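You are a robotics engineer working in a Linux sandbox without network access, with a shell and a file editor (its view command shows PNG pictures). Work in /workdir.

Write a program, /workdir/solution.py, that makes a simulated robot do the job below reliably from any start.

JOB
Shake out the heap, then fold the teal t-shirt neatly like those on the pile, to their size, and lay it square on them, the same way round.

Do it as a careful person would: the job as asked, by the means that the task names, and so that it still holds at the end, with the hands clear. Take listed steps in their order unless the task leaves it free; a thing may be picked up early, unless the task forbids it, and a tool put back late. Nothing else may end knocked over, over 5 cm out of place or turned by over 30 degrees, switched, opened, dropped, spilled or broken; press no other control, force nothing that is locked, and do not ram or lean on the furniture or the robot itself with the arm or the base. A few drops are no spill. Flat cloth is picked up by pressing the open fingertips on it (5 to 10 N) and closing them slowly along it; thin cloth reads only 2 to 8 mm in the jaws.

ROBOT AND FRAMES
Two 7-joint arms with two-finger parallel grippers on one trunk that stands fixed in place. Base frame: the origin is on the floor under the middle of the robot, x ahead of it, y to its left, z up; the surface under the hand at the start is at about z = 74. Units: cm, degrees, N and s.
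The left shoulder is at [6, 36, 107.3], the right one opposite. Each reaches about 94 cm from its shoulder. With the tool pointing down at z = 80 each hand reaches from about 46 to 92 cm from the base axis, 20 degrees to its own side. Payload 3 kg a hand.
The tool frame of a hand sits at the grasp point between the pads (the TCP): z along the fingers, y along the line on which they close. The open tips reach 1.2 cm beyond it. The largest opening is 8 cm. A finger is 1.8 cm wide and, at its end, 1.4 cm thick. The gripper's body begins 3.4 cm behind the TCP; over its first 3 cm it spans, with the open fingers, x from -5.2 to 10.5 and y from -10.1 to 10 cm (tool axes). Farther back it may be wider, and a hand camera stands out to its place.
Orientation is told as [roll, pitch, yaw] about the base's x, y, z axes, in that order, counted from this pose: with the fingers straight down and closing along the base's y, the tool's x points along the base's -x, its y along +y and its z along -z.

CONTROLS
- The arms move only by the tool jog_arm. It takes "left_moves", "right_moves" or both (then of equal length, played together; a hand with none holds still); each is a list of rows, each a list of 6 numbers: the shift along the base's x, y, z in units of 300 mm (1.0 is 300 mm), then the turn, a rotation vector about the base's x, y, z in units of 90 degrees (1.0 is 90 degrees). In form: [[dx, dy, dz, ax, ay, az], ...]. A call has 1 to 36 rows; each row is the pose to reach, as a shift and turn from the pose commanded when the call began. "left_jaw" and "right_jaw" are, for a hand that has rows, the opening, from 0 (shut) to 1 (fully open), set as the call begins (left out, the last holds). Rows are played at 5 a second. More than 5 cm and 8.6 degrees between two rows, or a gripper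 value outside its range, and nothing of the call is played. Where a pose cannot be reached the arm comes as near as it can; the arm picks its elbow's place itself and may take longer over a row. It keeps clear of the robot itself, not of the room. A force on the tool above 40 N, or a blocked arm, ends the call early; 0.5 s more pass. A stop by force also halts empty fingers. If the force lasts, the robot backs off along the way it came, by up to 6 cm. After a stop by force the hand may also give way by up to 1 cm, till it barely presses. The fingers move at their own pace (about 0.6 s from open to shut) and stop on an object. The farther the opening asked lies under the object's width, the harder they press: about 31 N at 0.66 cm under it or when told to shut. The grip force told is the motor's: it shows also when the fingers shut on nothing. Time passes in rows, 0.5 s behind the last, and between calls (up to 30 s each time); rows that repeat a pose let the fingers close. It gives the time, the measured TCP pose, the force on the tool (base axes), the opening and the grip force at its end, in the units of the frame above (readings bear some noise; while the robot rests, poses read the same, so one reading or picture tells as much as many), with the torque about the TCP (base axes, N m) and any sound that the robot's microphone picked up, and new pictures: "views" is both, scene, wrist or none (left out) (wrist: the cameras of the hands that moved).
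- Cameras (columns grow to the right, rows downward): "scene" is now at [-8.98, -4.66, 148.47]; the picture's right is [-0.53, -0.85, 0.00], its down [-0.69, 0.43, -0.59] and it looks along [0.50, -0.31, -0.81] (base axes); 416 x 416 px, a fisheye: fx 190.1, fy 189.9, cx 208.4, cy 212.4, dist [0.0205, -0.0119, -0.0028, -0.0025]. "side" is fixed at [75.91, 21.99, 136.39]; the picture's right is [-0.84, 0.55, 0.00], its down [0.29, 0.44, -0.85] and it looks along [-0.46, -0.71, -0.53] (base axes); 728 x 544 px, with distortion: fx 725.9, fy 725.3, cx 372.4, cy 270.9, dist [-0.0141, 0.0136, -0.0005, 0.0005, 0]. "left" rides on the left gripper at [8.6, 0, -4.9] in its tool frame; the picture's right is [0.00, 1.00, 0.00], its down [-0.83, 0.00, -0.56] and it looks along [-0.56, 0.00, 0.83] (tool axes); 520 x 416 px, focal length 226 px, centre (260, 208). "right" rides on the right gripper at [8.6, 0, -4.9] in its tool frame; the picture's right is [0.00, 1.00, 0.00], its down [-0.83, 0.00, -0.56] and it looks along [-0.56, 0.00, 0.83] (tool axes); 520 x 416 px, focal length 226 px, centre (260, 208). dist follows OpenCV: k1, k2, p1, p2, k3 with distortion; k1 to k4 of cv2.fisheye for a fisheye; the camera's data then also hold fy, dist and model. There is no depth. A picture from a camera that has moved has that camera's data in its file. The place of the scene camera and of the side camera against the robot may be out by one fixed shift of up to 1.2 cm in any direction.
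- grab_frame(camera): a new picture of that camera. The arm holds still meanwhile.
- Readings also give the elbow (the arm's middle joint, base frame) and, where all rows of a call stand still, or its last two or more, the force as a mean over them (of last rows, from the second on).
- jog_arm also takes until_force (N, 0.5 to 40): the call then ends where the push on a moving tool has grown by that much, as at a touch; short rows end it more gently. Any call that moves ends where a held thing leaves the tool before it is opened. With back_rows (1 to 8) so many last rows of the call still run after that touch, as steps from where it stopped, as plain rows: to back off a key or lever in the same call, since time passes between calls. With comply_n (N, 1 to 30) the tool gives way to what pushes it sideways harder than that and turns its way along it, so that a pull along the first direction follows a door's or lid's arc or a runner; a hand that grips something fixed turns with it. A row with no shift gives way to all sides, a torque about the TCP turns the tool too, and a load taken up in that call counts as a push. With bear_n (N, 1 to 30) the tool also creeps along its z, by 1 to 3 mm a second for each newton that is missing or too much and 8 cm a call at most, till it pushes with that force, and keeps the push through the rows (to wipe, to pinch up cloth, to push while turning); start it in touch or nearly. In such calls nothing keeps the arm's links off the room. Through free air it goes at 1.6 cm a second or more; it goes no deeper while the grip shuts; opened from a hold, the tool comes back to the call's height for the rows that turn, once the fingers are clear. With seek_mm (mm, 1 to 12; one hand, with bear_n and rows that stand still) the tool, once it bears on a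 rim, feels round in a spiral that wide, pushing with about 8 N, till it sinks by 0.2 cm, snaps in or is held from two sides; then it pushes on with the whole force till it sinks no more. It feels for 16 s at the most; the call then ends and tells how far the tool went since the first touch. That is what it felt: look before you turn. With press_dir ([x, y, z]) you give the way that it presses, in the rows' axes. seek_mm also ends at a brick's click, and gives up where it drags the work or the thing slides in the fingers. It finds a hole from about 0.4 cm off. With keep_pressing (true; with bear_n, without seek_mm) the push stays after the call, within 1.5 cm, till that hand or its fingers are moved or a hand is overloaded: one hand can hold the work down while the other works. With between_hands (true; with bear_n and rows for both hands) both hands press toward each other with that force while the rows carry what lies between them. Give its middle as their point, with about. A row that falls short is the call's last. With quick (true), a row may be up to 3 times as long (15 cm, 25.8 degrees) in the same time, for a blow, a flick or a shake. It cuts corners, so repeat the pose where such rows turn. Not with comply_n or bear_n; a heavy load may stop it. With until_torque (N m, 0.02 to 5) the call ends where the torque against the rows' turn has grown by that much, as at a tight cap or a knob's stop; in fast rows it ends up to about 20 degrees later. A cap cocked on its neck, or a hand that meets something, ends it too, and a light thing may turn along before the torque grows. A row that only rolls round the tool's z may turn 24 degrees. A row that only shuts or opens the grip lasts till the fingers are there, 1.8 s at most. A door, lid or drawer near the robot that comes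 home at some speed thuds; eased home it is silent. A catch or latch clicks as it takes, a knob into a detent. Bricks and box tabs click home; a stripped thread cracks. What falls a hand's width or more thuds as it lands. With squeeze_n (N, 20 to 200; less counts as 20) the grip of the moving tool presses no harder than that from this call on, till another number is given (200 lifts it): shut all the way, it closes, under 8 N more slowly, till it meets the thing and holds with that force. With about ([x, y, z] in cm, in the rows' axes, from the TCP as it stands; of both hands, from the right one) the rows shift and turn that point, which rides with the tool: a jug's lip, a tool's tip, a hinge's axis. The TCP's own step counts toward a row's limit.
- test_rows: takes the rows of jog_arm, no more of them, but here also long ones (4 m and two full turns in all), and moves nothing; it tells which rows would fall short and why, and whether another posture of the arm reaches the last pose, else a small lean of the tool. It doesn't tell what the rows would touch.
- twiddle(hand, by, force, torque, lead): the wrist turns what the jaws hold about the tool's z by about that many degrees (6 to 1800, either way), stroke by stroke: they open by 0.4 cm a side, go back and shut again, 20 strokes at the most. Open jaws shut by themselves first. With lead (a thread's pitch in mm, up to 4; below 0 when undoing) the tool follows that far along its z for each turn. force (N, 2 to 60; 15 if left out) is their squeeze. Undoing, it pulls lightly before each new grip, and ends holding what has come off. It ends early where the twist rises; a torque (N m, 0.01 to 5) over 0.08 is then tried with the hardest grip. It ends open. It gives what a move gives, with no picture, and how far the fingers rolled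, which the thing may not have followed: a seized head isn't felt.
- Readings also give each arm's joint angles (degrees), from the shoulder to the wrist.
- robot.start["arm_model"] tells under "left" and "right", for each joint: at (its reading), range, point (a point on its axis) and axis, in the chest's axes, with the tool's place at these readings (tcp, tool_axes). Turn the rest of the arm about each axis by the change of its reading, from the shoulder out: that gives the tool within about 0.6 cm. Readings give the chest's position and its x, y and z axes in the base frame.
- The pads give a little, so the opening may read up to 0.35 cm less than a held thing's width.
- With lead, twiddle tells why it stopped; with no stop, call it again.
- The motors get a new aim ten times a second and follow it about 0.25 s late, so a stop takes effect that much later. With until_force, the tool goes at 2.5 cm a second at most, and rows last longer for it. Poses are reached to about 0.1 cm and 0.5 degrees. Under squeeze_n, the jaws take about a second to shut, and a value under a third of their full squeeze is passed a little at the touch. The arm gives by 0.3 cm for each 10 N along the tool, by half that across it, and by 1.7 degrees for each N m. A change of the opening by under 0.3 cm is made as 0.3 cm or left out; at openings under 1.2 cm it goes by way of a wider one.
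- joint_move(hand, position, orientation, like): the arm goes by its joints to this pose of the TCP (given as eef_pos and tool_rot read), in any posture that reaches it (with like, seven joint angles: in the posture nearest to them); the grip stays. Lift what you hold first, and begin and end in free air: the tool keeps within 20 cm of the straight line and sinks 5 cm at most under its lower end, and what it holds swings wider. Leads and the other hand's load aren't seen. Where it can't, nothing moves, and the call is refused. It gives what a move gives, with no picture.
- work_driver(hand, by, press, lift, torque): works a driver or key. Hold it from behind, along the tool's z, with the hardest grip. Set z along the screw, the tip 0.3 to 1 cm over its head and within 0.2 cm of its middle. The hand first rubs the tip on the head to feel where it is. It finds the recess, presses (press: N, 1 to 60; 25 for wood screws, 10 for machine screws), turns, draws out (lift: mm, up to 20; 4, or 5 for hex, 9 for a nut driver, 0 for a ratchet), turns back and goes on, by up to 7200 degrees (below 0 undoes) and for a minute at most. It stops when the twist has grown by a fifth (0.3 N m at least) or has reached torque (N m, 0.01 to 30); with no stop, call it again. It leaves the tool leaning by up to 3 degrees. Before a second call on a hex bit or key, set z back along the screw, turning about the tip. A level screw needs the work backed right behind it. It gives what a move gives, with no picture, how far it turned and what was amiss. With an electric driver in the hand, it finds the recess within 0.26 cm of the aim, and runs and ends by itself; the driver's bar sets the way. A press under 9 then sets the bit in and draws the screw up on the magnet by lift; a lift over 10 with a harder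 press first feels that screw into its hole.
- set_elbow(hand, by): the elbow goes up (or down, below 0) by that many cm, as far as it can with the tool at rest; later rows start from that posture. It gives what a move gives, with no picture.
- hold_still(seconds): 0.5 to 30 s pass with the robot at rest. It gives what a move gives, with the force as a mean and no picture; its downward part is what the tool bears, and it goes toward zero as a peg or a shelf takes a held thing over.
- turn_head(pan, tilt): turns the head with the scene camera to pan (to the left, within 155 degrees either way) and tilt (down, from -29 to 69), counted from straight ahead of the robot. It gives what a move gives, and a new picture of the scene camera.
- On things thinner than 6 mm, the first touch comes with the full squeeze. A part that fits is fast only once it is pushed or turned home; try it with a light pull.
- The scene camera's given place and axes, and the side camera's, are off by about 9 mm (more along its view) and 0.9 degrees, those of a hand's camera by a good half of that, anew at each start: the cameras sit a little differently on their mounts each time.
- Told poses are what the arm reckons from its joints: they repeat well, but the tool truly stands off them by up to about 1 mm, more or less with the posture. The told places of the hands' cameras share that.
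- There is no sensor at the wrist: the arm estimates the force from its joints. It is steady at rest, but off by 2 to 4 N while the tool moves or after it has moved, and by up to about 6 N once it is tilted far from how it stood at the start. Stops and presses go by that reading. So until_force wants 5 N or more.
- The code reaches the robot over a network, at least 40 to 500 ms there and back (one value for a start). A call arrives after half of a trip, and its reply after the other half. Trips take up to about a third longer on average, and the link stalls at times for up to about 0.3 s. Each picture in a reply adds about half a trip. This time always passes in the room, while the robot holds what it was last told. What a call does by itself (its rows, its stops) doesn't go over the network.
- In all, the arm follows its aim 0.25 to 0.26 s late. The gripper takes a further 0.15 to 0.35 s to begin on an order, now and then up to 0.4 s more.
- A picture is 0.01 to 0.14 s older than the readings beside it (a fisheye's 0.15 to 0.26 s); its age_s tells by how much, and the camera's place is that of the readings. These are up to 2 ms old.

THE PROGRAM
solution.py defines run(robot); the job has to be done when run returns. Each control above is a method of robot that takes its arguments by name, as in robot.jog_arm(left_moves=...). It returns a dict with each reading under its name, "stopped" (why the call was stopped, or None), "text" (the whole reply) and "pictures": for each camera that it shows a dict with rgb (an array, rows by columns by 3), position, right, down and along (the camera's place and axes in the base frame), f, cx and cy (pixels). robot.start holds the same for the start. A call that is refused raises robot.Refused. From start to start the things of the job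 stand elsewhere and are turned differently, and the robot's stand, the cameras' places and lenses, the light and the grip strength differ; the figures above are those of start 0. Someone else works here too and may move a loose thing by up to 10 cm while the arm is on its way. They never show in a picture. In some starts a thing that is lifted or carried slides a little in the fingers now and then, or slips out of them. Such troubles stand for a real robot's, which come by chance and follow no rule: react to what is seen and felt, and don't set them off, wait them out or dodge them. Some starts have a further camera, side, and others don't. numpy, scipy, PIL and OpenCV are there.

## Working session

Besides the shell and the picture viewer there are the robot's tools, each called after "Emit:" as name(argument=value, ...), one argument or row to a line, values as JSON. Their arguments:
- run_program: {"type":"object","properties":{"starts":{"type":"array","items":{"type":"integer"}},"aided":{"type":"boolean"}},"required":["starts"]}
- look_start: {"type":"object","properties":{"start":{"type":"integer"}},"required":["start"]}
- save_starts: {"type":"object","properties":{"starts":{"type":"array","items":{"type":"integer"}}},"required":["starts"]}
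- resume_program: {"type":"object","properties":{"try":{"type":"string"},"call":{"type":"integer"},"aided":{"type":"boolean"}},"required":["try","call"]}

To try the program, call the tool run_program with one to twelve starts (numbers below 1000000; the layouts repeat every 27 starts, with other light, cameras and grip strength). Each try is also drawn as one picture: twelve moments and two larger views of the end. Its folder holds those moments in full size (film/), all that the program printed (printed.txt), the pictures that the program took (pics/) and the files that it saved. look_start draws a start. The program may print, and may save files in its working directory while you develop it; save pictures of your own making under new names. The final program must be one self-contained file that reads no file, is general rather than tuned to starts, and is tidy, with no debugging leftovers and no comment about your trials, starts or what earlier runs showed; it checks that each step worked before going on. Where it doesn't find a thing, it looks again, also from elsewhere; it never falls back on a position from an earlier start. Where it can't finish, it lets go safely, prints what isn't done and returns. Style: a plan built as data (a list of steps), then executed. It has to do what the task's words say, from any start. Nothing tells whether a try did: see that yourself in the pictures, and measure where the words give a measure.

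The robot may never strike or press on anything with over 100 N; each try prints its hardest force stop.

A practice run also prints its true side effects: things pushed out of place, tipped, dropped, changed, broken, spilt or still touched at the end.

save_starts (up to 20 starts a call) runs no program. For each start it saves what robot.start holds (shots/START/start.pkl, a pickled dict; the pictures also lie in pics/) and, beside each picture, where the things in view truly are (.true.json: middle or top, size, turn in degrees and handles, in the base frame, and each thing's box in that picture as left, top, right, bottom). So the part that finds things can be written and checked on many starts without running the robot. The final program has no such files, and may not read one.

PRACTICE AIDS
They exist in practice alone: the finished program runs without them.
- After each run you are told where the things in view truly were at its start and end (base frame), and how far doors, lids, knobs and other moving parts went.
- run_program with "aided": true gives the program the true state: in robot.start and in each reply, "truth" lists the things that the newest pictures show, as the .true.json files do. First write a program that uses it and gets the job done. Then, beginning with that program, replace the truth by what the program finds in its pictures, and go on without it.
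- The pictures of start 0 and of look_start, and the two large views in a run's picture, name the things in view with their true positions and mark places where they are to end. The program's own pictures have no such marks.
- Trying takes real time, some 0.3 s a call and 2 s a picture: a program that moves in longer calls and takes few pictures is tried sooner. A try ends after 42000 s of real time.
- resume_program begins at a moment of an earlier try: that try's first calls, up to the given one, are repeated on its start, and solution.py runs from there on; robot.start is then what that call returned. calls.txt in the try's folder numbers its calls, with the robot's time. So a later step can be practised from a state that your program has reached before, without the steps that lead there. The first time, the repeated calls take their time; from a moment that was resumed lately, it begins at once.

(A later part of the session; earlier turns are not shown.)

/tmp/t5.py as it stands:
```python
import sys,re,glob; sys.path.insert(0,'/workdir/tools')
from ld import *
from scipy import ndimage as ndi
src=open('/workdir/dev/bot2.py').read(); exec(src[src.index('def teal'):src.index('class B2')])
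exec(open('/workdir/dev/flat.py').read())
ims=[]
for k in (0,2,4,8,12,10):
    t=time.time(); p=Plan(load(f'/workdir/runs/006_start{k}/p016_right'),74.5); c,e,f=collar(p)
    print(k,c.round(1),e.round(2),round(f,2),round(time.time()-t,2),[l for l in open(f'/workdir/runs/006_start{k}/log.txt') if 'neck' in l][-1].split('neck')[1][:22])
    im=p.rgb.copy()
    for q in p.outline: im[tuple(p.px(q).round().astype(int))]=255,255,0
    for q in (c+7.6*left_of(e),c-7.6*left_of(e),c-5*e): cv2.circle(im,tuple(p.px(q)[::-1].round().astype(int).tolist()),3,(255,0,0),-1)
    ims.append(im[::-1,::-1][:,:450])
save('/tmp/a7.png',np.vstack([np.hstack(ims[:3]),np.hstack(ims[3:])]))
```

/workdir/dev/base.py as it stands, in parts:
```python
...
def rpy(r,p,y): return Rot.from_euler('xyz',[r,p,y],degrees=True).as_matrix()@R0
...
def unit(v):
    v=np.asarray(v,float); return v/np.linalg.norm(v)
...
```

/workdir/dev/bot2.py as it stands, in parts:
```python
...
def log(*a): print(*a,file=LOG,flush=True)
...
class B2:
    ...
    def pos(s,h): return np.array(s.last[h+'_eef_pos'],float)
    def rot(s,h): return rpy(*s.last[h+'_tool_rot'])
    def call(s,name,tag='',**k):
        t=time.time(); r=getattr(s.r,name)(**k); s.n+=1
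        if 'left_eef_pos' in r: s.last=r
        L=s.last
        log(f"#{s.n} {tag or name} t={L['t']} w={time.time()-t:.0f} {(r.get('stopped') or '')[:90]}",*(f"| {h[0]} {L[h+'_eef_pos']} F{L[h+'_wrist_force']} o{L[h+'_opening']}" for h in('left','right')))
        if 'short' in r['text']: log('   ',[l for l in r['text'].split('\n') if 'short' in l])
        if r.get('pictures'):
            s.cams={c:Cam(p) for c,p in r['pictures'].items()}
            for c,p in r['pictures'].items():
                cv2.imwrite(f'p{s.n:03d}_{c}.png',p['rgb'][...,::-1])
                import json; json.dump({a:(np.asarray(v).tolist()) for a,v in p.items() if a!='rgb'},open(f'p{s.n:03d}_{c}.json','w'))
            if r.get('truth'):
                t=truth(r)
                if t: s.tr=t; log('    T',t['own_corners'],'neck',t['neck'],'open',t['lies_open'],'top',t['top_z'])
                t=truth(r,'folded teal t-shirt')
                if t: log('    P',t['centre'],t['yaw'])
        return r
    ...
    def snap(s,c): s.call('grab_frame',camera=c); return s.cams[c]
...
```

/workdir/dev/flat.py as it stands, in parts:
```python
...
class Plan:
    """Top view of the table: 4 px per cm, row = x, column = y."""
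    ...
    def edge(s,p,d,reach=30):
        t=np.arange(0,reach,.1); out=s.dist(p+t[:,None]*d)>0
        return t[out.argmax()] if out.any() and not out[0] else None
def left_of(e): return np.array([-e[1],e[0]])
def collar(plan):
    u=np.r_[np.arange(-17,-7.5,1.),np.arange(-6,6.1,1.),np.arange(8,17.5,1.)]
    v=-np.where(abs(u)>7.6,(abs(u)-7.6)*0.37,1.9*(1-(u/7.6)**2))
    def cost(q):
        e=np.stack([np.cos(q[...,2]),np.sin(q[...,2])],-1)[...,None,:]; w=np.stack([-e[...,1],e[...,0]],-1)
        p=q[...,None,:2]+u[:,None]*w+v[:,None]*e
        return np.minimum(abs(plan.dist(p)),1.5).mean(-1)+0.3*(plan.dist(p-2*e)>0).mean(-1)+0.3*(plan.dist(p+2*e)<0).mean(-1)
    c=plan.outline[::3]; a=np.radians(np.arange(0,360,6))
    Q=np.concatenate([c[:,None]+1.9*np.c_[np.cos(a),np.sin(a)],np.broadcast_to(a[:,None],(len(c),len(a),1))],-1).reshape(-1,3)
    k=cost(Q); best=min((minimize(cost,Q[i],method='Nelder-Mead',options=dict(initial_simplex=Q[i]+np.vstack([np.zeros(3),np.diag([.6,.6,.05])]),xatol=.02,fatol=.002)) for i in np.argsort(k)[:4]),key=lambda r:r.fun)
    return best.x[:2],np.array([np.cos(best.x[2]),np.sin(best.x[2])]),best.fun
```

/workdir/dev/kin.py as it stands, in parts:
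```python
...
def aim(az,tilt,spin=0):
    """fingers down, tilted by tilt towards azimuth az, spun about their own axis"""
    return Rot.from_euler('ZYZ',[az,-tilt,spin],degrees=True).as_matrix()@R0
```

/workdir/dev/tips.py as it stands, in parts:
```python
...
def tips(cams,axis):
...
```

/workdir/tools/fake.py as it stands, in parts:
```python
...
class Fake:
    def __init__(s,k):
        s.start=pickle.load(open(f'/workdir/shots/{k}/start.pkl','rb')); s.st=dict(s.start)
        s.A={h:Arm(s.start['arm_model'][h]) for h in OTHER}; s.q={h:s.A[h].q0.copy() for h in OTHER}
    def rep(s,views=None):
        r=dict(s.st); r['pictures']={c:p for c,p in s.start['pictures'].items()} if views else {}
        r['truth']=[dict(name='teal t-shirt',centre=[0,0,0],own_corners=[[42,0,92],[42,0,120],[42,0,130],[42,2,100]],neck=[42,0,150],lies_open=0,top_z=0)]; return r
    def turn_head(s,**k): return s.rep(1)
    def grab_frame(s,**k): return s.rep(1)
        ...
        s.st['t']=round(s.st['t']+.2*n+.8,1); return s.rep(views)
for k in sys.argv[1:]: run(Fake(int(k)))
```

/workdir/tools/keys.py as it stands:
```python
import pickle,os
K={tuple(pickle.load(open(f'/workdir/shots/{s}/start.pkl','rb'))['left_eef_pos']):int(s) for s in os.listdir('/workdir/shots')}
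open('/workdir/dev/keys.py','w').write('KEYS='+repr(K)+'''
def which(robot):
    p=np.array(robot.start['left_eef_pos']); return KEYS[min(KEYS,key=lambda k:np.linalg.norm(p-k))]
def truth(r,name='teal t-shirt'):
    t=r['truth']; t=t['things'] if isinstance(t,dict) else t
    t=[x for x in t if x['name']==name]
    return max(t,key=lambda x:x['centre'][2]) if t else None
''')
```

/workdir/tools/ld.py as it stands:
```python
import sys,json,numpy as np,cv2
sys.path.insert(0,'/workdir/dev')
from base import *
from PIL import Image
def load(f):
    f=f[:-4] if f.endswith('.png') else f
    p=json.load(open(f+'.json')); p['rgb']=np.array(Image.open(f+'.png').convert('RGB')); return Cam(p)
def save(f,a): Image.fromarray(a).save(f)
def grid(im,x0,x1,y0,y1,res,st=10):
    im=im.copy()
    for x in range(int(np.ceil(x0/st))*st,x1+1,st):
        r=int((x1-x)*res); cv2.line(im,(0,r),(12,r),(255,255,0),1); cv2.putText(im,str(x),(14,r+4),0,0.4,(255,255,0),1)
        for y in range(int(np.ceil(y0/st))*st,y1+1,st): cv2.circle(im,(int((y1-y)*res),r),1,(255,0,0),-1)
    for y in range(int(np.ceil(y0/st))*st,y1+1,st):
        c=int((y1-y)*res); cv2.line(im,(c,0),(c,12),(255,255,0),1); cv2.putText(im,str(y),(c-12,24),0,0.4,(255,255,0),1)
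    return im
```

View /tmp/a7.png

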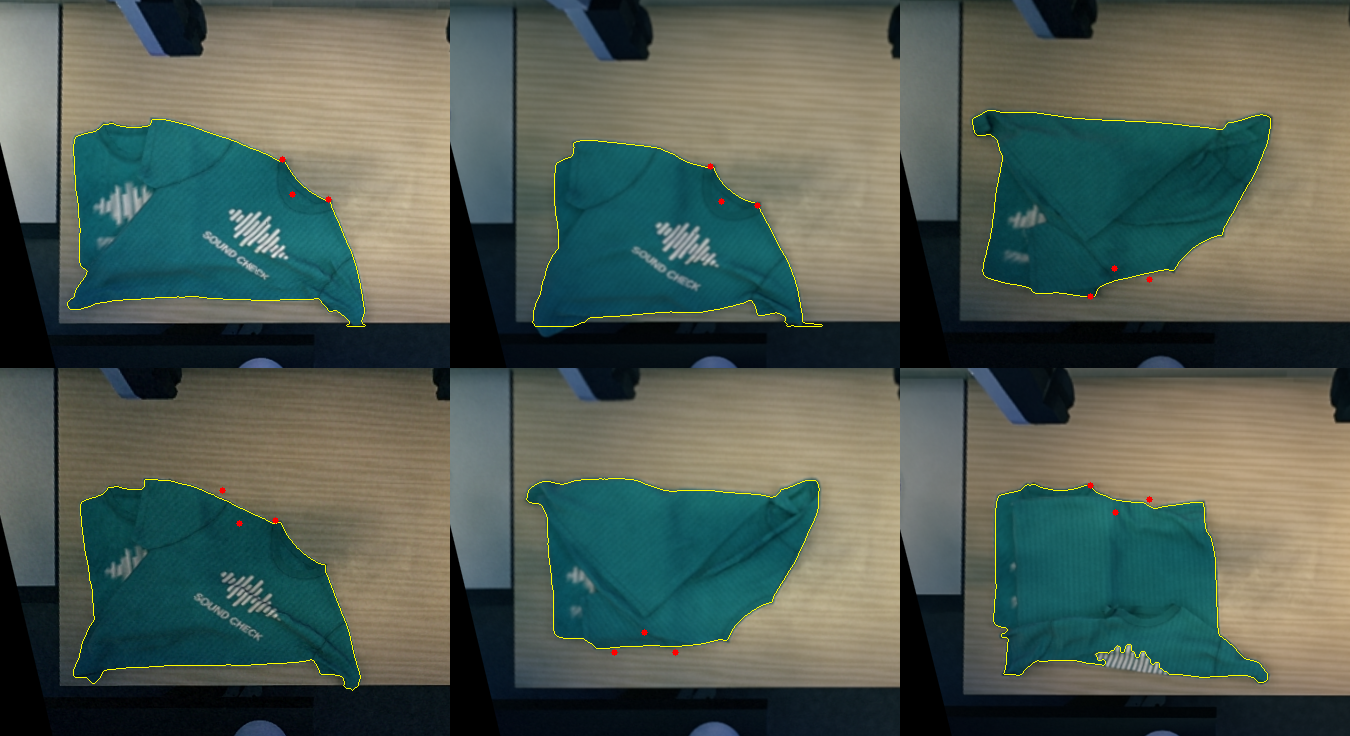

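```bash
cd /workdir; cat > /tmp/t6.py <<'E'
exec(open('/tmp/t5.py').read().split('ims=[]')[0])
for k,n,a in ((0,(56.4,-46.5),-41),(2,(54.9,-40.5),-40),(8,(56.2,-45.6),-41),(4,(39.8,-44.1),-141),(12,(39.3,-43.9),-141)):
    p=Plan(load(f'/workdir/runs/006_start{k}/p016_right'),74.5); e=np.array([np.cos(np.radians(a)),np.sin(np.radians(a))]); w=left_of(e)
    print(k,*[f'{p.edge(np.array(n)+u*w-9*e,e)-9:.1f}' for u in np.arange(-18,18.1,1.5)])
E
python3 /tmp/t6.py
```

```text
0 -4.6 -3.9 -3.1 -2.3 -1.7 -0.9 -0.2 0.4 -0.2 -0.6 -0.9 -1.0 -1.0 -0.9 -0.6 -0.3 0.3 0.5 -0.4 -0.6 -1.1 -1.5 -2.1 -2.7 -3.1
2 -3.1 -2.5 -1.8 -1.1 -0.7 0.0 0.7 1.4 0.6 0.0 -0.4 -0.4 -0.5 -0.6 -0.2 0.2 0.8 0.9 -0.4 -1.0 -1.8 -2.2 -2.5 -2.7 -3.2
8 -5.2 -4.4 -3.6 -2.9 -2.0 -1.3 -0.4 0.6 0.9 0.3 0.1 0.0 -0.1 -0.1 0.1 0.4 0.9 1.5 1.7 0.4 0.1 -0.4 -0.8 -1.2 -1.7
4 -4.7 -4.1 -3.5 -2.6 -1.8 -1.2 -0.3 0.9 0.4 0.1 -0.1 -0.3 -0.3 -0.1 0.1 0.5 1.1 1.6 0.5 -0.1 -0.6 -1.1 -1.8 -2.4 -3.1
12 -5.3 -4.4 -3.2 -2.3 -1.4 -0.8 0.1 1.3 1.2 0.5 0.0 -0.1 -0.3 -0.1 -0.1 0.1 0.6 1.2 0.4 -0.2 -0.7 -1.2 -1.7 -2.2 -2.7
```

```bash
cd /workdir; python3 - <<'E'
s=open('dev/flat.py').read()
s=s.replace("v=-np.where(abs(u)>7.6,(abs(u)-7.6)*0.37,1.9*(1-(u/7.6)**2))","v=-np.where(abs(u)>7.4,0.3+(abs(u)-7.4)*0.38,1.5*(1-(abs(u)/7.4)**2.5))")
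s=s.replace("def collar(plan):","def collar(plan,near=None,heading=None):")
s=s.replace("c=plan.outline[::3]; a=np.radians(np.arange(0,360,6))","c=plan.outline[::2]; a=np.radians(np.arange(0,360,4) if heading is None else heading+np.arange(-20,21,4))\n    if near is not None: c=c[np.linalg.norm(c-near,axis=1)<14]")
s=s.replace("+1.9*np.c_","+1.5*np.c_")
open('dev/flat.py','w').write(s)
E
python3 /tmp/t5.py
cat > dev/bot3.py <<'E'
def hand(yaw,az=0,lean=0): return aim(az,lean,yaw-az)
def at(xy,z): return np.array([xy[0],xy[1],z],float)
def heading(e): return math.degrees(math.atan2(e[1],e[0]))
def along(deg): return np.array([math.cos(math.radians(deg)),math.sin(math.radians(deg))])
class Motion:
    def __init__(s,b,*hands):
        s.b=b; s.P={h:[(b.pos(h),b.rot(h))] for h in hands or ('left','right')}
    def to(s,speed=11,acc=4,turn=2.0,**ways):
        ways={h:[w] if isinstance(w,tuple) else list(w) for h,w in ways.items()}
        n=max(len(w) for w in ways.values()); K={}
        for h in s.P:
            K[h]=[s.P[h][-1]]; w=ways.get(h,[])
            for p,R in w+[(None,None)]*(n-len(w)):
                K[h].append((K[h][-1][0] if p is None else np.array(p,float),K[h][-1][1] if R is None else R))
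        seg=[max(1e-3,*(max(np.linalg.norm(k[i+1][0]-k[i][0]),np.degrees(Rot.from_matrix(k[i+1][1]@k[i][1].T).magnitude())/(turn if speed>4.8 else 1.7)) for k in K.values())) for i in range(n)]
        S=np.r_[0,np.cumsum(seg)]; m=1
        while True:
            i=np.arange(m); v=np.minimum(speed,acc*np.minimum(i+1,m-i))
            if v.sum()>=S[-1]: break
            m+=1
        t=np.minimum(np.cumsum(v)/v.sum()*S[-1],S[-1])
        for h,k in K.items():
            P=np.array([q[0] for q in k]); R=Slerp(S,Rot.from_matrix([q[1] for q in k]))(t).as_matrix()
            s.P[h]+=zip(np.array([np.interp(t,S,P[:,j]) for j in range(3)]).T,R)
        return s
    def by(s,d,**k): return s.to(**{h:(p[-1][0]+d,None) for h,p in s.P.items()},**k)
    def wait(s,n):
        for p in s.P.values(): p+=[p[-1]]*n
        return s
    def shake(s,amp=10,n=2):
        for p in s.P.values(): q=p[-1]; p+=[(q[0]+[0,0,amp],q[1]),q]*n
        return s
    def back(s,d,**k): return s.to(**{h:(p[-1][0]-d*p[-1][1][:,2],None) for h,p in s.P.items()},**k)
    def play(s,jaw=None,**k): return s.b.play({h:p[1:] for h,p in s.P.items()},{} if jaw is None else {h:jaw for h in s.P},**k)
E
cat > dev/e4.py <<'E'
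AX=np.array([42.,0]); TABLE=74.05; TIP=1.2; LR=('left','right')
def look_pose(az,z=100,d=27): return (at(AX-d*along(az),z),aim(az,60))
def pinch(b,poses,opening=8,force=7,slow=False,via=None,shift=None,tag='pinch'):
    m=Motion(b,*poses)
    m.to(**{h:(via[h] if via else [])+[(p+[0,0,9],R)] for h,(p,R) in poses.items()}).to(speed=4,acc=2.5,**{h:(p+[0,0,1.3],R) for h,(p,R) in poses.items()}).wait(1).play(jaw=opening/8,tag=tag+' near')
    Motion(b,*poses).wait(5).play(bear_n=force,tag=tag+' press',views='wrist')
    m=Motion(b,*poses)
    if shift: m.wait(1).to(speed=1,acc=1,**{h:(b.pos(h)+shift[h],None) for h in poses})
    else: m.wait(1)
    m.play(jaw=0,bear_n=force,tag=tag+' shut',views='wrist',**({'squeeze_n':60} if slow else {}))
    if slow: Motion(b,*poses).wait(1).play(jaw=0,squeeze_n=200,tag='firm')
def side(b):
    try: b.snap('side')
    except Exception: pass
def top_view(b,m,p,left):
    m.to(left=left,right=(p,rpy(0,24,0))).wait(1).play(jaw=0.45,views='both',tag='release+look')
    return Plan(b.cams['right'],TABLE+0.4)
def sleeves(b,V):
    b.call('turn_head',pan=-10,tilt=32)
    Motion(b).to(left=[([50,10,110],rpy(0,0,-50)),look_pose(-129)],right=([50.5,-51.5,90],rpy(0,0,90))).play(views='both')
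    pinch(b,{'right':(at([50.5,-51.5],TABLE+TIP),rpy(0,0,90))},tag='tip')
    Motion(b).to(right=[(b.pos('right')+[0,0,35],None),([45,-25,148],aim(60,55)),([*AX,166],aim(80,80))]).wait(8).play(views='both',tag='hang'); c1=b.cams['left']
    Motion(b,'left').to(left=look_pose(-94)).wait(1).play(views='wrist',tag='look')
    T=tips([c1,b.cams['left']],AX); t=np.array(b.tr['own_corners']); log('tips',[p.round(1) for p in T])
    p=next((p for p in T if np.linalg.norm(p-t[3])<6),t[3]-[0,0,2.5]); d=(p-t[0])[:2]
    az=float(np.clip(heading(d)-90,-135,-70)); R=aim(az,85); d=at(along(az),0); p=p+[0,0,3.5]
    Motion(b,'left').to(left=(p-13*d,R)).to(left=(p+2.5*d,R),speed=4.5,acc=3).play(views='wrist',tag='reach')
    Motion(b,'left').wait(1).play(jaw=0,views='wrist',tag='shut')
    L=np.linalg.norm(b.pos('left')-b.pos('right'))-0.5; log('L',L)
    c0=(b.pos('left')+b.pos('right'))/2; W={h:[] for h in LR}
    for u in np.linspace(0,1,6)[1:]:
        a=np.radians(90*(1-u)); c=c0+(np.array([48,-8,145])-c0)*u; d=(L-2*math.sin(math.pi*u))/2*np.array([0,-np.cos(a),np.sin(a)])
        W['right'].append((c+d,aim(80-30*u,80-20*u))); W['left'].append((c-d,aim(az+(-50-az)*u,85-25*u)))
    Motion(b).to(**W).shake().wait(2).play(views='scene',tag='stretch')
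    def both(x,z,lean,az): return {h:([x,-58+SIDE[h]*L/2,z],aim(az[h],lean)) for h in LR}
    az={'left':-60,'right':30}
    Motion(b).to(**both(26,130,40,az)).wait(3).play(tag='to lay')
    Motion(b).to(speed=4.7,**both(26,126,40,az)).to(speed=4.7,**both(60,88,40,az)).play(tag='lay')
    top_view(b,Motion(b).wait(3).back(8),[44,-60,130],([28,-12,112],hand(0)))
def spread(b,V):
    t=np.array(b.tr['own_corners'])[:2,:2]; H=dict(zip(LR,t[np.argsort(-t[:,1])])); w=unit(H['left']-H['right']); e=-left_of(w)
    if V['hem']=='x': yaw={'left':-90,'right':90}; P={h:H[h]-SIDE[h]*2.0*w+3.0*e for h in LR}
    else: yaw={'left':0,'right':0}; P={h:H[h]-SIDE[h]*3.2*w+2.0*e for h in LR}
    pinch(b,{h:(at(P[h],TABLE+TIP),hand(yaw[h]+heading(e))) for h in LR},slow=V['slow'],tag='hem')
    D=np.linalg.norm(b.pos('left')-b.pos('right'))+0.5; e=along(6); w=left_of(e); hem=np.array([25.5,-24])
    def both(s,z,lean): return {h:(at(hem+s*e+SIDE[h]*D/2*w,z),hand(yaw[h]+6,6,lean)) for h in LR}
    m=Motion(b).by([10,0,25]).to(**both(28,143,45)).shake(9).wait(2); m.play(views='scene',tag='hem hang')
    Motion(b).to(**both(60,138,70)).wait(4).play(tag='to lay',views='scene')
    Motion(b).to(speed=4.7,**both(60,134,70)).to(speed=4.5,**both(2,TABLE+7,30)).play(tag='lay')
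    return top_view(b,Motion(b).wait(3).back(7).by([0,0,10]),[50,-27,138],([27,12,115],hand(0)))
def sides(b,V,plan):
    n=np.array(b.tr['neck'][:2]); t=np.array(b.tr['own_corners'])[:2,:2]; Hr=t[t[:,1].argmin()]
    e=along(heading(n-Hr)-math.degrees(math.atan2(23.7,61))); c=n+e
    try:
        c2,e2,f=collar(plan,c,heading(e)); log('collar',c2,heading(e2),f,'truth',c,heading(e))
        if np.linalg.norm(c2-c)<2.5: c=c2
    except Exception as x: log('collar',x)
    w=left_of(e); A=c-14*w-5.4*e; q=c-50*e-14*w
    r=plan.edge(q,-w); log('side seam',r)
    if r is not None and 7<r<12.5: q=q-(r-9.7)*w
    e=unit(A-q); r=plan.edge(q,-e); log('hem',r); C=q-e*((r if r is not None and 8<r<15 else 12)-2.2); log('A',A,'C',C)
    lean=float(np.interp(np.linalg.norm(A-[6,-36]),[74,84],[0,20]))
    pinch(b,{'left':(at(C,TABLE+TIP),hand(heading(e))),'right':(at(A,TABLE+TIP+0.9*math.sin(math.radians(lean))),hand(heading(e),heading(e),lean))},opening=V['po'],force=V['pf'],slow=V['slow'],tag='side')
    D=np.linalg.norm(A-C); o,e,top=b.pile; w=left_of(e); a=heading(e); s0=(V['hemx']-o[0])/e[0]; d=V['po']/2-1.5; W=27.8-d
    def both(y,h,lean,out): return {k:(at(o+(s0+(D+1)*(k=='right'))*e+y*w,top+h),Rot.from_rotvec(at(e,0)*math.radians(lean)).as_matrix()@hand(a,a,out*(k=='right'))) for k in LR}
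    Motion(b).by([0,3,12],speed=4).to(speed=6,**both(13.9-25.6,W+30,0,55)).wait(5).play(views='both',tag='side hang'); side(b)
    Motion(b).to(speed=3.5,**both(13.9-25.6,W+25.6,0,55)).to(speed=3.5,**both(13.9,W-1,0,45)).wait(1).to(speed=3.5,**both(13.9-W+0.2,4,35,15)).wait(1).play(views='scene',tag='side lay'); side(b)
    top_view(b,Motion(b).wait(3).back(7,speed=4).by([0,0,10]),[48,o[1]-4,130],([27,22,115],hand(0)))
    return s0+D+0.5+5.4
def length(b,V,sc):
    o,e,top=b.pile; w=left_of(e); a=heading(e); kind,across,half=V['last'],V['across'],V['half']
    yaw={h:a if across else a-SIDE[h]*90 for h in LR}; splay=0 if across else 8
    def R(h,lean): return Rot.from_rotvec(at(w,0)*math.radians(-lean)).as_matrix()@hand(yaw[h],a-SIDE[h]*90,splay)
    s=sc-36.8 if kind=='F' else sc-(5.0 if across else 6.0); z=top+TIP+0.5 if kind=='F' else TABLE+TIP+1.0
    pinch(b,{h:(at(o+s*e+SIDE[h]*half*w,z),R(h,12 if kind=='S' and across else 0)) for h in LR},opening=V['lo'],force=V['lf'],slow=V['slow'],tag='length',
          shift={h:at(-SIDE[h]*1.5*w,0) for h in LR} if across else None)
    half=np.linalg.norm(b.pos('left')-b.pos('right'))/2+0.2; d=0.5 if across else V['lo']/2-1.5
    def both(s,h,lean): return {k:(at(o+s*e+SIDE[k]*half*w,top+h),R(k,lean)) for k in LR}
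    if kind=='F':
        W=36.8-d
        Motion(b).by([0,0,10],speed=4).to(speed=5,**both(17.6,W+5,25)).wait(5).play(views='both',tag='length hang'); side(b)
        Motion(b).to(speed=3,**both(17.6,W,25)).to(speed=3,**both(18.6-W+0.2,4,35)).wait(1).play(views='scene',tag='length lay'); side(b)
    else:
        W=37.0-(5.0 if across else 7.5)
        Motion(b).by([-3,0,10],speed=4).to(speed=6,**both(6.4,W+29,30)).wait(5).play(views='both',tag='length hang'); side(b)
        Motion(b).to(speed=3.5,**both(6.4,W+25,30)).to(speed=3.5,**both(-18.4,W-1,0)).wait(1).to(speed=3.5,**both(-18.4+W-0.2,3.5,-25)).wait(1).play(views='scene',tag='length lay'); side(b)
    top_view(b,Motion(b).wait(3).back(7,speed=4).by([0,0,10]),[o[0]-4,o[1]-2,116],([30,28,115],hand(0))); side(b)
    Motion(b,'right').to(right=([o[0],o[1]-32,98],aim(90,10))).wait(1).play(views='wrist')
def var(**k): return {**dict(hem='x',slow=False,po=8,pf=7,hemx=25.5,last='F',across=False,half=10,lo=8,lf=7),**k}
VARS={0:var(),2:var(hem='y',slow=True),3:var(slow=True,lf=12,pf=12),5:var(hem='y',half=12.3,slow=True),6:var(po=5,lo=5,slow=True),
      8:var(hem='y',across=True,half=12,slow=True),10:var(across=True,half=13,po=6.5),11:var(hem='y',lf=4,pf=4,slow=True),12:var(hem='y',half=11.2,lf=10,po=6.5,lo=6.5),
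      1:var(last='S',hemx=22.5,slow=True,half=10.5),13:var(hem='y',last='S',hemx=22.5,across=True,half=12,slow=True),20:var(last='S',hemx=22.5,half=11.5,lo=6.5)}
def run(robot):
    try:
        b=B2(robot); k=which(robot); V=VARS[k]; log('start',k,V)
        t=truth(robot.start,'folded teal t-shirt'); b.pile=(np.array(t['centre'][:2]),along(t['yaw']+90),77.8)
        sleeves(b,V); plan=spread(b,V); sc=sides(b,V,plan); length(b,V,sc)
    except Exception:
        import traceback; log(traceback.format_exc()); print('EXC')
E
python3 - <<'E'
s=open('/workdir/tools/fake.py').read()
s=s.replace("s.start=pickle.load(open(f'/workdir/shots/{k}/start.pkl','rb')); s.st=dict(s.start)","s.start=pickle.load(open(f'/workdir/shots/{k}/start.pkl','rb')); s.st=dict(s.start); import json; s.start['truth']=json.load(open(f'/workdir/shots/{k}/pics/000_scene.true.json'))['things']; s.k=0")
s=s.replace("        r['truth']=[dict(name='teal t-shirt',centre=[0,0,0],own_corners=[[42,0,92],[42,0,120],[42,0,130],[42,2,100]],neck=[42,0,150],lies_open=0,top_z=0)]; return r",
"""        t=s.st['t']; C,N=([[36,3,92],[42,0,120],[42,0,130],[51,3,98]],[42,0,150]) if t<25 else ([[31,-34,74],[29,-81,74],[0,0,0],[0,0,0]],[0,0,0]) if t<50 else ([[23,-1,74],[28,-47.5,74],[0,0,0],[0,0,0]],[86,-17.6,74])
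        r['truth']=[dict(name='teal t-shirt',centre=[0,0,0],own_corners=C,neck=N,lies_open=0,top_z=0)]; return r""")
s=s.replace("for k in sys.argv[1:]: run(Fake(int(k)))","cv2.imwrite=lambda *a:0\nfor k in sys.argv[1:]: run(Fake(int(k)))")
open('/workdir/tools/fake.py','w').write(s)
E
./mk.sh dev/base.py dev/kin.py dev/keys.py dev/bot2.py dev/bot3.py dev/tips.py dev/flat.py dev/e4.py; python3 tools/fake.py 0; grep -v '^    T' /tmp/dry/log.txt | sed 's/F\[[^]]*\]//g' | cut -c1-170
```

```text
0 [ 56.6 -47.1] [ 0.73 -0.68] 0.18 0.49  [56.4, -46.5, 74.2] o
2 [ 55.2 -41.5] [ 0.78 -0.63] 0.21 0.42  [54.9, -40.5, 74.3] o
4 [ 38.7 -44.2] [-0.82 -0.57] 0.33 0.43  [39.8, -44.1, 74.2] o
8 [ 57.4 -46.1] [ 0.71 -0.71] 0.25 0.43  [56.2, -45.6, 74.2] o
12 [ 38.6 -44.8] [-0.79 -0.61] 0.28 0.37  [39.3, -43.9, 74.2] o
10 [ 72.8 -10.5] [ 1.   -0.04] 0.38 0.44  [44.0, -30.5, 74.8] o
start 0 {'hem': 'x', 'slow': False, 'po': 8, 'pf': 7, 'hemx': 25.5, 'last': 'F', 'across': False, 'half': 10, 'lo': 8, 'lf': 7}
#1 turn_head t=0.0 w=0  | l [40.91, -3.75, 104.59]  o7.99 | r [37.18, -45.53, 104.01]  o7.99
#2 jog_arm t=3.0 w=0  | l [58.99, 20.98, 100.0]  o7.99 | r [50.5, -51.5, 90.0]  o7.99
#3 tip near t=5.0 w=0  | l [58.99, 20.98, 100.0]  o7.99 | r [50.5, -51.5, 76.55]  o7.99
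#4 tip press t=6.8 w=0  | l [58.99, 20.98, 100.0]  o7.99 | r [50.5, -51.5, 76.55]  o7.99
#5 tip shut t=7.8 w=0  | l [58.99, 20.98, 100.0]  o7.99 | r [50.5, -51.5, 76.55]  o7.99
#6 hang t=12.6 w=0  | l [58.99, 20.98, 100.0]  o7.99 | r [42.0, 0.0, 166.0]  o7.99
#7 look t=14.4 w=0  | l [43.88, 26.93, 100.0]  o7.99 | r [42.0, 0.0, 166.0]  o7.99
tips []
#8 reach t=16.8 w=0  | l [51.0, 0.5, 99.0]  o7.99 | r [42.0, 0.0, 166.0]  o7.99
#9 shut t=17.8 w=0  | l [51.0, 0.5, 99.0]  o7.99 | r [42.0, 0.0, 166.0]  o7.99
L 67.10362416320592
#10 stretch t=21.4 w=0  | l [48.0, 25.55, 145.0]  o7.99 | r [48.0, -41.55, 145.0]  o7.99
#11 to lay t=24.2 w=0  | l [26.0, -24.45, 130.0]  o7.99 | r [26.0, -91.55, 130.0]  o7.99
#12 lay t=27.8 w=0  | l [60.0, -24.45, 88.0]  o7.99 | r [60.0, -91.55, 88.0]  o7.99
#13 release+look t=31.4 w=0  | l [28.0, -12.0, 112.0]  o7.99 | r [44.0, -60.0, 130.0]  o7.99
#14 hem near t=34.4 w=0  | l [33.91, -36.13, 76.55]  o7.99 | r [32.08, -79.13, 76.55]  o7.99
#15 hem press t=36.2 w=0  | l [33.91, -36.13, 76.55]  o7.99 | r [32.08, -79.13, 76.55]  o7.99
#16 hem shut t=37.2 w=0  | l [33.91, -36.13, 76.55]  o7.99 | r [32.08, -79.13, 76.55]  o7.99
   SHORT left [ 43. -36.  99.] 1.1 1 [-99. -84.  77.  31.  98. 101. -42.]
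   SHORT left [ 44. -36. 102.] 1.8 2 [-101.  -86.   63.   31.  112.  105.  -42.]
#17 hem hang t=41.6 w=0  | l [51.07, 0.58, 143.0]  o7.99 | r [55.62, -42.72, 143.0]  o7.99
#18 to lay t=44.2 w=0  | l [82.9, 3.92, 138.0]  o7.99 | r [87.45, -39.38, 138.0]  o7.99
   SHORT right [ 36. -45.  87.] 2.4 2 [ -72.  -37.   74.  173.  123.   40. -204.]
   SHORT right [ 33. -45.  84.] 6.1 5 [ -78.  -41.   84.  173.  128.   46. -206.]
   SHORT right [ 30. -45.  81.] 8.9 8 [ -83.  -46.   96.  173.  135.   53. -206.]
#19 lay t=49.0 w=0  | l [25.21, -2.14, 81.05]  o7.99 | r [29.76, -45.44, 81.05]  o7.99
   SHORT right [ 30. -45.  81.] 8.9 8 [ -83.  -46.   96.  173.  135.   53. -206.]
   SHORT right [ 30. -45.  81.] 8.9 8 [ -83.  -46.   96.  173.  135.   53. -206.]
   SHORT right [ 30. -45.  81.] 8.9 8 [ -83.  -46.   96.  173.  135.   53. -206.]
   SHORT right [ 28. -46.  84.] 15.1 13 [ -48.  -34.   50.  173.  118.   31. -207.]
   SHORT right [ 26. -46.  87.] 31.4 17 [ -54.  -98.   -3.  173.   29.   74. -152.]
   SHORT right [ 26. -46.  90.] 26.1 15 [ -60.  -98.   15.  173.   44.   80. -161.]
   SHORT right [ 26. -46.  95.] 23.6 17 [ -39.  -98.   16.  173.   39.   72. -145.]
   SHORT right [ 26. -46.  97.] 20.1 15 [ -45.  -98.   14.  173.   39.   75. -149.]
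   SHORT right [ 28. -44. 100.] 17.4 15 [ -37.  -98.   18.  173.   36.   71. -133.]
   SHORT right [ 31. -42. 106.] 2.1 2 [ -56.  -94.   40.  173.   54.   81. -129.]
#20 release+look t=53.0 w=0  | l [27.0, 12.0, 115.0]  o7.99 | r [50.0, -27.0, 138.0]  o7.99
collar min() iterable argument is empty
side seam None
hem None
A [ 83.09742205 -31.98523692] C [ 28.99936532 -37.70889471]
#21 side near t=56.2 w=0  | l [29.0, -37.71, 76.55]  o7.99 | r [83.1, -31.99, 76.65]  o7.99
#22 side press t=58.0 w=0  | l [29.0, -37.71, 76.55]  o7.99 | r [83.1, -31.99, 76.65]  o7.99
#23 side shut t=59.0 w=0  | l [29.0, -37.71, 76.55]  o7.99 | r [83.1, -31.99, 76.65]  o7.99
#24 side hang t=63.4 w=0  | l [26.11, -19.67, 133.1]  o7.99 | r [81.44, -16.77, 133.1]  o7.99
#25 grab_frame t=63.4 w=0  | l [26.11, -19.67, 133.1]  o7.99 | r [81.44, -16.77, 133.1]  o7.99
#26 side lay t=69.2 w=0  | l [26.09, -19.17, 81.8]  o7.99 | r [81.41, -16.27, 81.8]  o7.99
#27 grab_frame t=69.2 w=0  | l [26.09, -19.17, 81.8]  o7.99 | r [81.41, -16.27, 81.8]  o7.99
#28 release+look t=73.2 w=0  | l [27.0, 22.0, 115.0]  o7.99 | r [48.0, -10.5, 130.0]  o7.99
#29 length near t=76.2 w=0  | l [48.44, 3.23, 80.8]  o7.99 | r [49.49, -16.74, 80.8]  o7.99
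#30 length press t=78.0 w=0  | l [48.44, 3.23, 80.8]  o7.99 | r [49.49, -16.74, 80.8]  o7.99
#31 length shut t=79.0 w=0  | l [48.44, 3.23, 80.8]  o7.99 | r [49.49, -16.74, 80.8]  o7.99
#32 length hang t=83.0 w=0  | l [70.84, 4.61, 117.1]  o7.99 | r [71.91, -15.76, 117.1]  o7.99
#33 grab_frame t=83.0 w=0  | l [70.84, 4.61, 117.1]  o7.99 | r [71.91, -15.76, 117.1]  o7.99
#34 length lay t=87.4 w=0  | l [37.79, 2.87, 81.8]  o7.99 | r [38.86, -17.5, 81.8]  o7.99
#35 grab_frame t=87.4 w=0  | l [37.79, 2.87, 81.8]  o7.99 | r [38.86, -17.5, 81.8]  o7.99
   SHORT right [ 35. -19.  97.] 3.7 3 [  -3.  -55.   66.  173.   87.   24. -113.]
#36 release+look t=91.4 w=0  | l [30.0, 28.0, 115.0]  o7.99 | r [49.8, -8.5, 116.0]  o7.99
#37 grab_frame t=91.4 w=0  | l [30.0, 28.0, 115.0]  o7.99 | r [49.8, -8.5, 116.0]  o7.99
#38 jog_arm t=93.8 w=0  | l [30.0, 28.0, 115.0]  o7.99 | r [53.8, -38.5, 98.0]  o7.99
```

```bash
cd /workdir; python3 - <<'E'
s=open('dev/e4.py').read()
s=s.replace("m=Motion(b).by([10,0,25]).to(**both(28,143,45))","m=Motion(b).by([4,6,20]).to(**both(28,143,45))")
s=s.replace("**both(2,TABLE+7,30))","**both(2,TABLE+6,8))")
s=s.replace("return top_view(b,Motion(b).wait(3).back(7).by([0,0,10]),","return top_view(b,Motion(b).wait(3).by([-3,0,3],speed=3).by([2,0,10]),")
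s=s.replace("**both(18.6-W+0.2,4,35))","**both(18.6-W+0.2,3.5,float(np.interp(o[0],[43,54],[8,30]))))")
s=s.replace("top_view(b,Motion(b).wait(3).back(7,speed=4).by([0,0,10]),[o[0]-4","top_view(b,Motion(b).wait(3).back(4,speed=3).to(**{h:(b.pos(h)+[0,SIDE[h]*3,13],R(h,0)) for h in LR}),[o[0]-4")
open('dev/e4.py','w').write(s)
E
./mk.sh dev/base.py dev/kin.py dev/keys.py dev/bot2.py dev/bot3.py dev/tips.py dev/flat.py dev/e4.py; python3 tools/fake.py 0 2 3 5 6 8 10 11 12 1 13 20; grep -A1 -E 'SHORT|^start|Trace|Error' /tmp/dry/log.txt | grep -v -E '^--|turn_head' | sed 's/F\[[^]]*\]//g' | cut -c1-110
```

```text
start 0 {'hem': 'x', 'slow': False, 'po': 8, 'pf': 7, 'hemx': 25.5, 'last': 'F', 'across': False, 'half': 10, 
   SHORT right [ 28. -45.  82.] 1.1 1 [  13.   -2.  -16.  173.   95.    1. -194.]
   SHORT right [ 27. -45.  83.] 10.3 9 [ -58.  -27.   62.  173.   85.   24. -176.]
   SHORT right [ 27. -45.  86.] 12.0 12 [ -61.  -59.   76.  173.   87.   56. -167.]
   SHORT right [ 28. -45.  91.] 8.1 9 [ -67.  -85.   74.  173.   82.   83. -166.]
   SHORT right [ 29. -45.  93.] 5.6 6 [ -71.  -89.   69.  173.   76.   88. -166.]
   SHORT right [ 30. -44.  96.] 2.1 2 [ -69.  -88.   62.  173.   67.   87. -155.]
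#20 release+look t=53.0 w=0  | l [27.0, 12.0, 115.0]  o7.99 | r [50.0, -27.0, 138.0]  o7.99
start 2 {'hem': 'y', 'slow': True, 'po': 8, 'pf': 7, 'hemx': 25.5, 'last': 'F', 'across': False, 'half': 10, '
   SHORT right [ 28. -44.  82.] 0.8 1 [ -12.   -2.   12.  173.  101.    1. -107.]
   SHORT right [ 27. -44.  83.] 12.2 11 [-55. -33.  67. 173.  88.  30. -81.]
   SHORT right [ 27. -44.  86.] 14.5 14 [-53. -63.  76. 173.  88.  58. -71.]
   SHORT right [ 28. -44.  91.] 9.4 11 [-61. -88.  74. 173.  82.  84. -71.]
   SHORT right [ 29. -44.  93.] 6.6 8 [-66. -91.  69. 173.  76.  89. -73.]
   SHORT right [ 30. -43.  96.] 2.0 2 [-68. -89.  61. 173.  67.  89. -70.]
#21 release+look t=54.0 w=0  | l [27.0, 12.0, 115.0]  o8.0 | r [50.0, -27.0, 138.0]  o8.0
   SHORT right [ 31. -24.  87.] 5.7 5 [ -15.  -38.   67.  173.   86.   30. -122.]
   SHORT right [ 32. -25.  92.] 1.3 1 [ -30.  -66.   66.  173.   73.   68. -119.]
#39 release+look t=94.4 w=0  | l [30.0, 28.0, 115.0]  o8.0 | r [43.5, -14.5, 116.0]  o8.0
start 3 {'hem': 'x', 'slow': True, 'po': 8, 'pf': 12, 'hemx': 25.5, 'last': 'F', 'across': False, 'half': 10, 
   SHORT right [ 28. -45.  82.] 1.1 1 [  13.   -2.  -16.  173.   95.    1. -194.]
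   SHORT right [ 27. -45.  83.] 10.3 9 [ -58.  -27.   62.  173.   85.   24. -176.]
   SHORT right [ 27. -45.  86.] 12.0 12 [ -61.  -59.   75.  173.   87.   56. -167.]
   SHORT right [ 28. -45.  91.] 8.1 9 [ -67.  -85.   74.  173.   82.   83. -166.]
   SHORT right [ 29. -45.  93.] 5.7 7 [ -71.  -89.   69.  173.   76.   88. -166.]
   SHORT right [ 30. -44.  96.] 2.1 2 [ -69.  -88.   62.  173.   67.   87. -155.]
#21 release+look t=54.0 w=0  | l [27.0, 12.0, 115.0]  o8.01 | r [50.0, -27.0, 138.0]  o8.01
start 5 {'hem': 'y', 'slow': True, 'po': 8, 'pf': 7, 'hemx': 25.5, 'last': 'F', 'across': False, 'half': 12.3,
   SHORT right [ 28. -44.  82.] 0.8 1 [ -12.   -2.   12.  173.  101.    1. -107.]
   SHORT right [ 27. -44.  83.] 12.2 11 [-55. -33.  67. 173.  88.  30. -81.]
   SHORT right [ 27. -44.  86.] 14.6 14 [-53. -63.  76. 173.  88.  58. -71.]
   SHORT right [ 28. -44.  91.] 9.4 11 [-61. -88.  74. 173.  82.  84. -71.]
   SHORT right [ 29. -44.  93.] 6.7 8 [-66. -91.  69. 173.  76.  89. -73.]
   SHORT right [ 30. -43.  96.] 2.0 2 [-68. -89.  62. 173.  67.  89. -70.]
#21 release+look t=54.0 w=0  | l [27.0, 12.0, 115.0]  o7.99 | r [50.0, -27.0, 138.0]  o7.99
   SHORT right [ 33. -22.  87.] 1.1 1 [ -13.  -25.   64.  173.   87.   17. -125.]
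#39 release+look t=94.4 w=0  | l [30.0, 28.0, 115.0]  o7.99 | r [44.9, -9.8, 116.0]  o7.99
start 6 {'hem': 'x', 'slow': True, 'po': 5, 'pf': 7, 'hemx': 25.5, 'last': 'F', 'across': False, 'half': 10, '
   SHORT right [ 28. -45.  82.] 1.1 1 [  14.   -2.  -17.  173.   95.    1. -194.]
   SHORT right [ 27. -45.  83.] 10.3 9 [ -58.  -26.   62.  173.   85.   24. -176.]
   SHORT right [ 27. -45.  86.] 12.0 12 [ -61.  -59.   75.  173.   87.   56. -167.]
   SHORT right [ 28. -45.  91.] 8.1 9 [ -67.  -85.   74.  173.   82.   83. -166.]
   SHORT right [ 29. -45.  93.] 5.7 7 [ -71.  -89.   69.  173.   76.   88. -166.]
   SHORT right [ 30. -44.  96.] 2.1 2 [ -69.  -88.   62.  173.   67.   87. -155.]
#21 release+look t=54.0 w=0  | l [27.0, 12.0, 115.0]  o8.01 | r [50.0, -27.0, 138.0]  o8.01
start 8 {'hem': 'y', 'slow': True, 'po': 8, 'pf': 7, 'hemx': 25.5, 'last': 'F', 'across': True, 'half': 12, 'l
   SHORT right [ 28. -44.  82.] 0.8 1 [ -12.   -2.   12.  173.  101.    1. -107.]
   SHORT right [ 27. -44.  83.] 12.3 11 [-55. -33.  67. 173.  88.  30. -81.]
   SHORT right [ 27. -44.  86.] 14.6 14 [-53. -63.  76. 173.  88.  58. -71.]
   SHORT right [ 28. -44.  91.] 9.4 11 [-61. -88.  75. 173.  82.  84. -71.]
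   SHORT right [ 29. -44.  93.] 6.7 8 [-66. -91.  69. 173.  76.  89. -73.]
   SHORT right [ 30. -43.  96.] 2.0 2 [-68. -89.  62. 173.  67.  89. -70.]
#21 release+look t=54.0 w=0  | l [27.0, 12.0, 115.0]  o8.01 | r [50.0, -27.0, 138.0]  o8.01
start 10 {'hem': 'x', 'slow': False, 'po': 6.5, 'pf': 7, 'hemx': 25.5, 'last': 'F', 'across': True, 'half': 13
   SHORT right [ 28. -45.  82.] 1.2 1 [  13.   -2.  -16.  173.   95.    1. -194.]
   SHORT right [ 27. -45.  83.] 10.3 9 [ -58.  -27.   63.  173.   85.   24. -175.]
   SHORT right [ 27. -45.  86.] 12.0 12 [ -61.  -59.   75.  173.   87.   56. -167.]
   SHORT right [ 28. -45.  91.] 8.1 9 [ -67.  -85.   74.  173.   82.   83. -166.]
   SHORT right [ 29. -45.  93.] 5.6 6 [ -71.  -89.   69.  173.   76.   88. -166.]
   SHORT right [ 30. -44.  96.] 2.1 2 [ -69.  -88.   62.  173.   67.   87. -155.]
#20 release+look t=53.0 w=0  | l [27.0, 12.0, 115.0]  o8.0 | r [50.0, -27.0, 138.0]  o8.0
start 11 {'hem': 'y', 'slow': True, 'po': 8, 'pf': 4, 'hemx': 25.5, 'last': 'F', 'across': False, 'half': 10, 
   SHORT right [ 28. -44.  82.] 0.8 1 [ -12.   -2.   12.  173.  101.    1. -107.]
   SHORT right [ 27. -44.  83.] 12.3 11 [-54. -33.  67. 173.  88.  30. -81.]
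   SHORT right [ 27. -44.  86.] 14.6 14 [-53. -63.  76. 173.  88.  58. -71.]
   SHORT right [ 28. -44.  91.] 9.4 11 [-61. -88.  75. 173.  82.  84. -71.]
   SHORT right [ 29. -44.  93.] 6.7 8 [-66. -91.  69. 173.  76.  89. -73.]
   SHORT right [ 30. -43.  96.] 2.0 2 [-68. -89.  62. 173.  67.  89. -70.]
#21 release+look t=54.0 w=0  | l [27.0, 12.0, 115.0]  o8.01 | r [50.0, -27.0, 138.0]  o8.01
   SHORT right [ 31. -22.  87.] 4.7 4 [ -11.  -37.   70.  173.   87.   26. -111.]
   SHORT right [ 31. -23.  92.] 1.3 1 [ -24.  -65.   67.  173.   74.   65. -109.]
#39 release+look t=94.4 w=0  | l [30.0, 28.0, 115.0]  o8.01 | r [43.9, -13.8, 116.0]  o8.01
start 12 {'hem': 'y', 'slow': False, 'po': 6.5, 'pf': 7, 'hemx': 25.5, 'last': 'F', 'across': False, 'half': 1
   SHORT right [ 28. -44.  82.] 0.8 1 [ -12.   -2.   12.  173.  101.    1. -107.]
   SHORT right [ 27. -44.  83.] 12.3 11 [-55. -33.  67. 173.  88.  30. -81.]
   SHORT right [ 27. -44.  86.] 14.6 14 [-53. -63.  76. 173.  88.  58. -71.]
   SHORT right [ 28. -44.  91.] 9.4 11 [-61. -88.  74. 173.  82.  84. -71.]
   SHORT right [ 29. -44.  93.] 6.7 8 [-66. -91.  69. 173.  76.  89. -73.]
   SHORT right [ 30. -43.  96.] 2.0 2 [-68. -89.  62. 173.  67.  89. -70.]
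#20 release+look t=53.0 w=0  | l [27.0, 12.0, 115.0]  o8.0 | r [50.0, -27.0, 138.0]  o8.0
   SHORT left [ 26. -29.  95.] 0.6 1 [-90. -87.  72.  25.  89. 131.  62.]
   SHORT left [ 26. -29.  98.] 1.0 1 [-88. -87.  64.  29.  95. 135.  59.]
#28 release+look t=73.2 w=0  | l [27.0, 22.0, 115.0]  o8.0 | r [48.0, -15.3, 130.0]  o8.0
start 1 {'hem': 'x', 'slow': True, 'po': 8, 'pf': 7, 'hemx': 22.5, 'last': 'S', 'across': False, 'half': 10.5,
   SHORT right [ 28. -45.  82.] 1.1 1 [  14.   -2.  -17.  173.   95.    1. -194.]
   SHORT right [ 27. -45.  83.] 10.4 9 [ -58.  -27.   62.  173.   85.   24. -175.]
   SHORT right [ 27. -45.  86.] 12.0 12 [ -61.  -59.   75.  173.   87.   56. -167.]
   SHORT right [ 28. -45.  91.] 8.1 9 [ -67.  -85.   74.  173.   82.   83. -166.]
   SHORT right [ 29. -45.  93.] 5.7 7 [ -71.  -89.   69.  173.   76.   88. -166.]
   SHORT right [ 30. -44.  96.] 2.1 2 [ -69.  -88.   62.  173.   67.   87. -155.]
#21 release+look t=54.0 w=0  | l [27.0, 12.0, 115.0]  o8.0 | r [50.0, -27.0, 138.0]  o8.0
start 13 {'hem': 'y', 'slow': True, 'po': 8, 'pf': 7, 'hemx': 22.5, 'last': 'S', 'across': True, 'half': 12, '
   SHORT right [ 28. -44.  82.] 0.8 1 [ -12.   -2.   12.  173.  101.    1. -107.]
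   SHORT right [ 27. -44.  83.] 12.2 11 [-55. -33.  67. 173.  88.  30. -81.]
   SHORT right [ 27. -44.  86.] 14.6 14 [-53. -63.  76. 173.  88.  58. -71.]
   SHORT right [ 28. -44.  91.] 9.4 11 [-61. -88.  75. 173.  82.  84. -71.]
   SHORT right [ 29. -44.  93.] 6.7 8 [-66. -91.  69. 173.  76.  89. -73.]
   SHORT right [ 30. -43.  96.] 2.0 2 [-68. -89.  62. 173.  67.  89. -70.]
#21 release+look t=54.0 w=0  | l [27.0, 12.0, 115.0]  o8.0 | r [50.0, -27.0, 138.0]  o8.0
start 20 {'hem': 'x', 'slow': False, 'po': 8, 'pf': 7, 'hemx': 22.5, 'last': 'S', 'across': False, 'half': 11.
   SHORT right [ 28. -45.  82.] 1.2 1 [  13.   -2.  -16.  173.   95.    1. -194.]
   SHORT right [ 27. -45.  83.] 10.3 9 [ -58.  -27.   62.  173.   85.   24. -175.]
   SHORT right [ 27. -45.  86.] 12.0 12 [ -61.  -59.   76.  173.   87.   56. -167.]
   SHORT right [ 28. -45.  91.] 8.1 9 [ -67.  -85.   74.  173.   82.   83. -166.]
   SHORT right [ 29. -45.  93.] 5.7 7 [ -71.  -89.   69.  173.   76.   88. -166.]
   SHORT right [ 30. -44.  96.] 2.1 2 [ -69.  -88.   62.  173.   67.   87. -155.]
#20 release+look t=53.0 w=0  | l [27.0, 12.0, 115.0]  o8.01 | r [50.0, -27.0, 138.0]  o8.01
```

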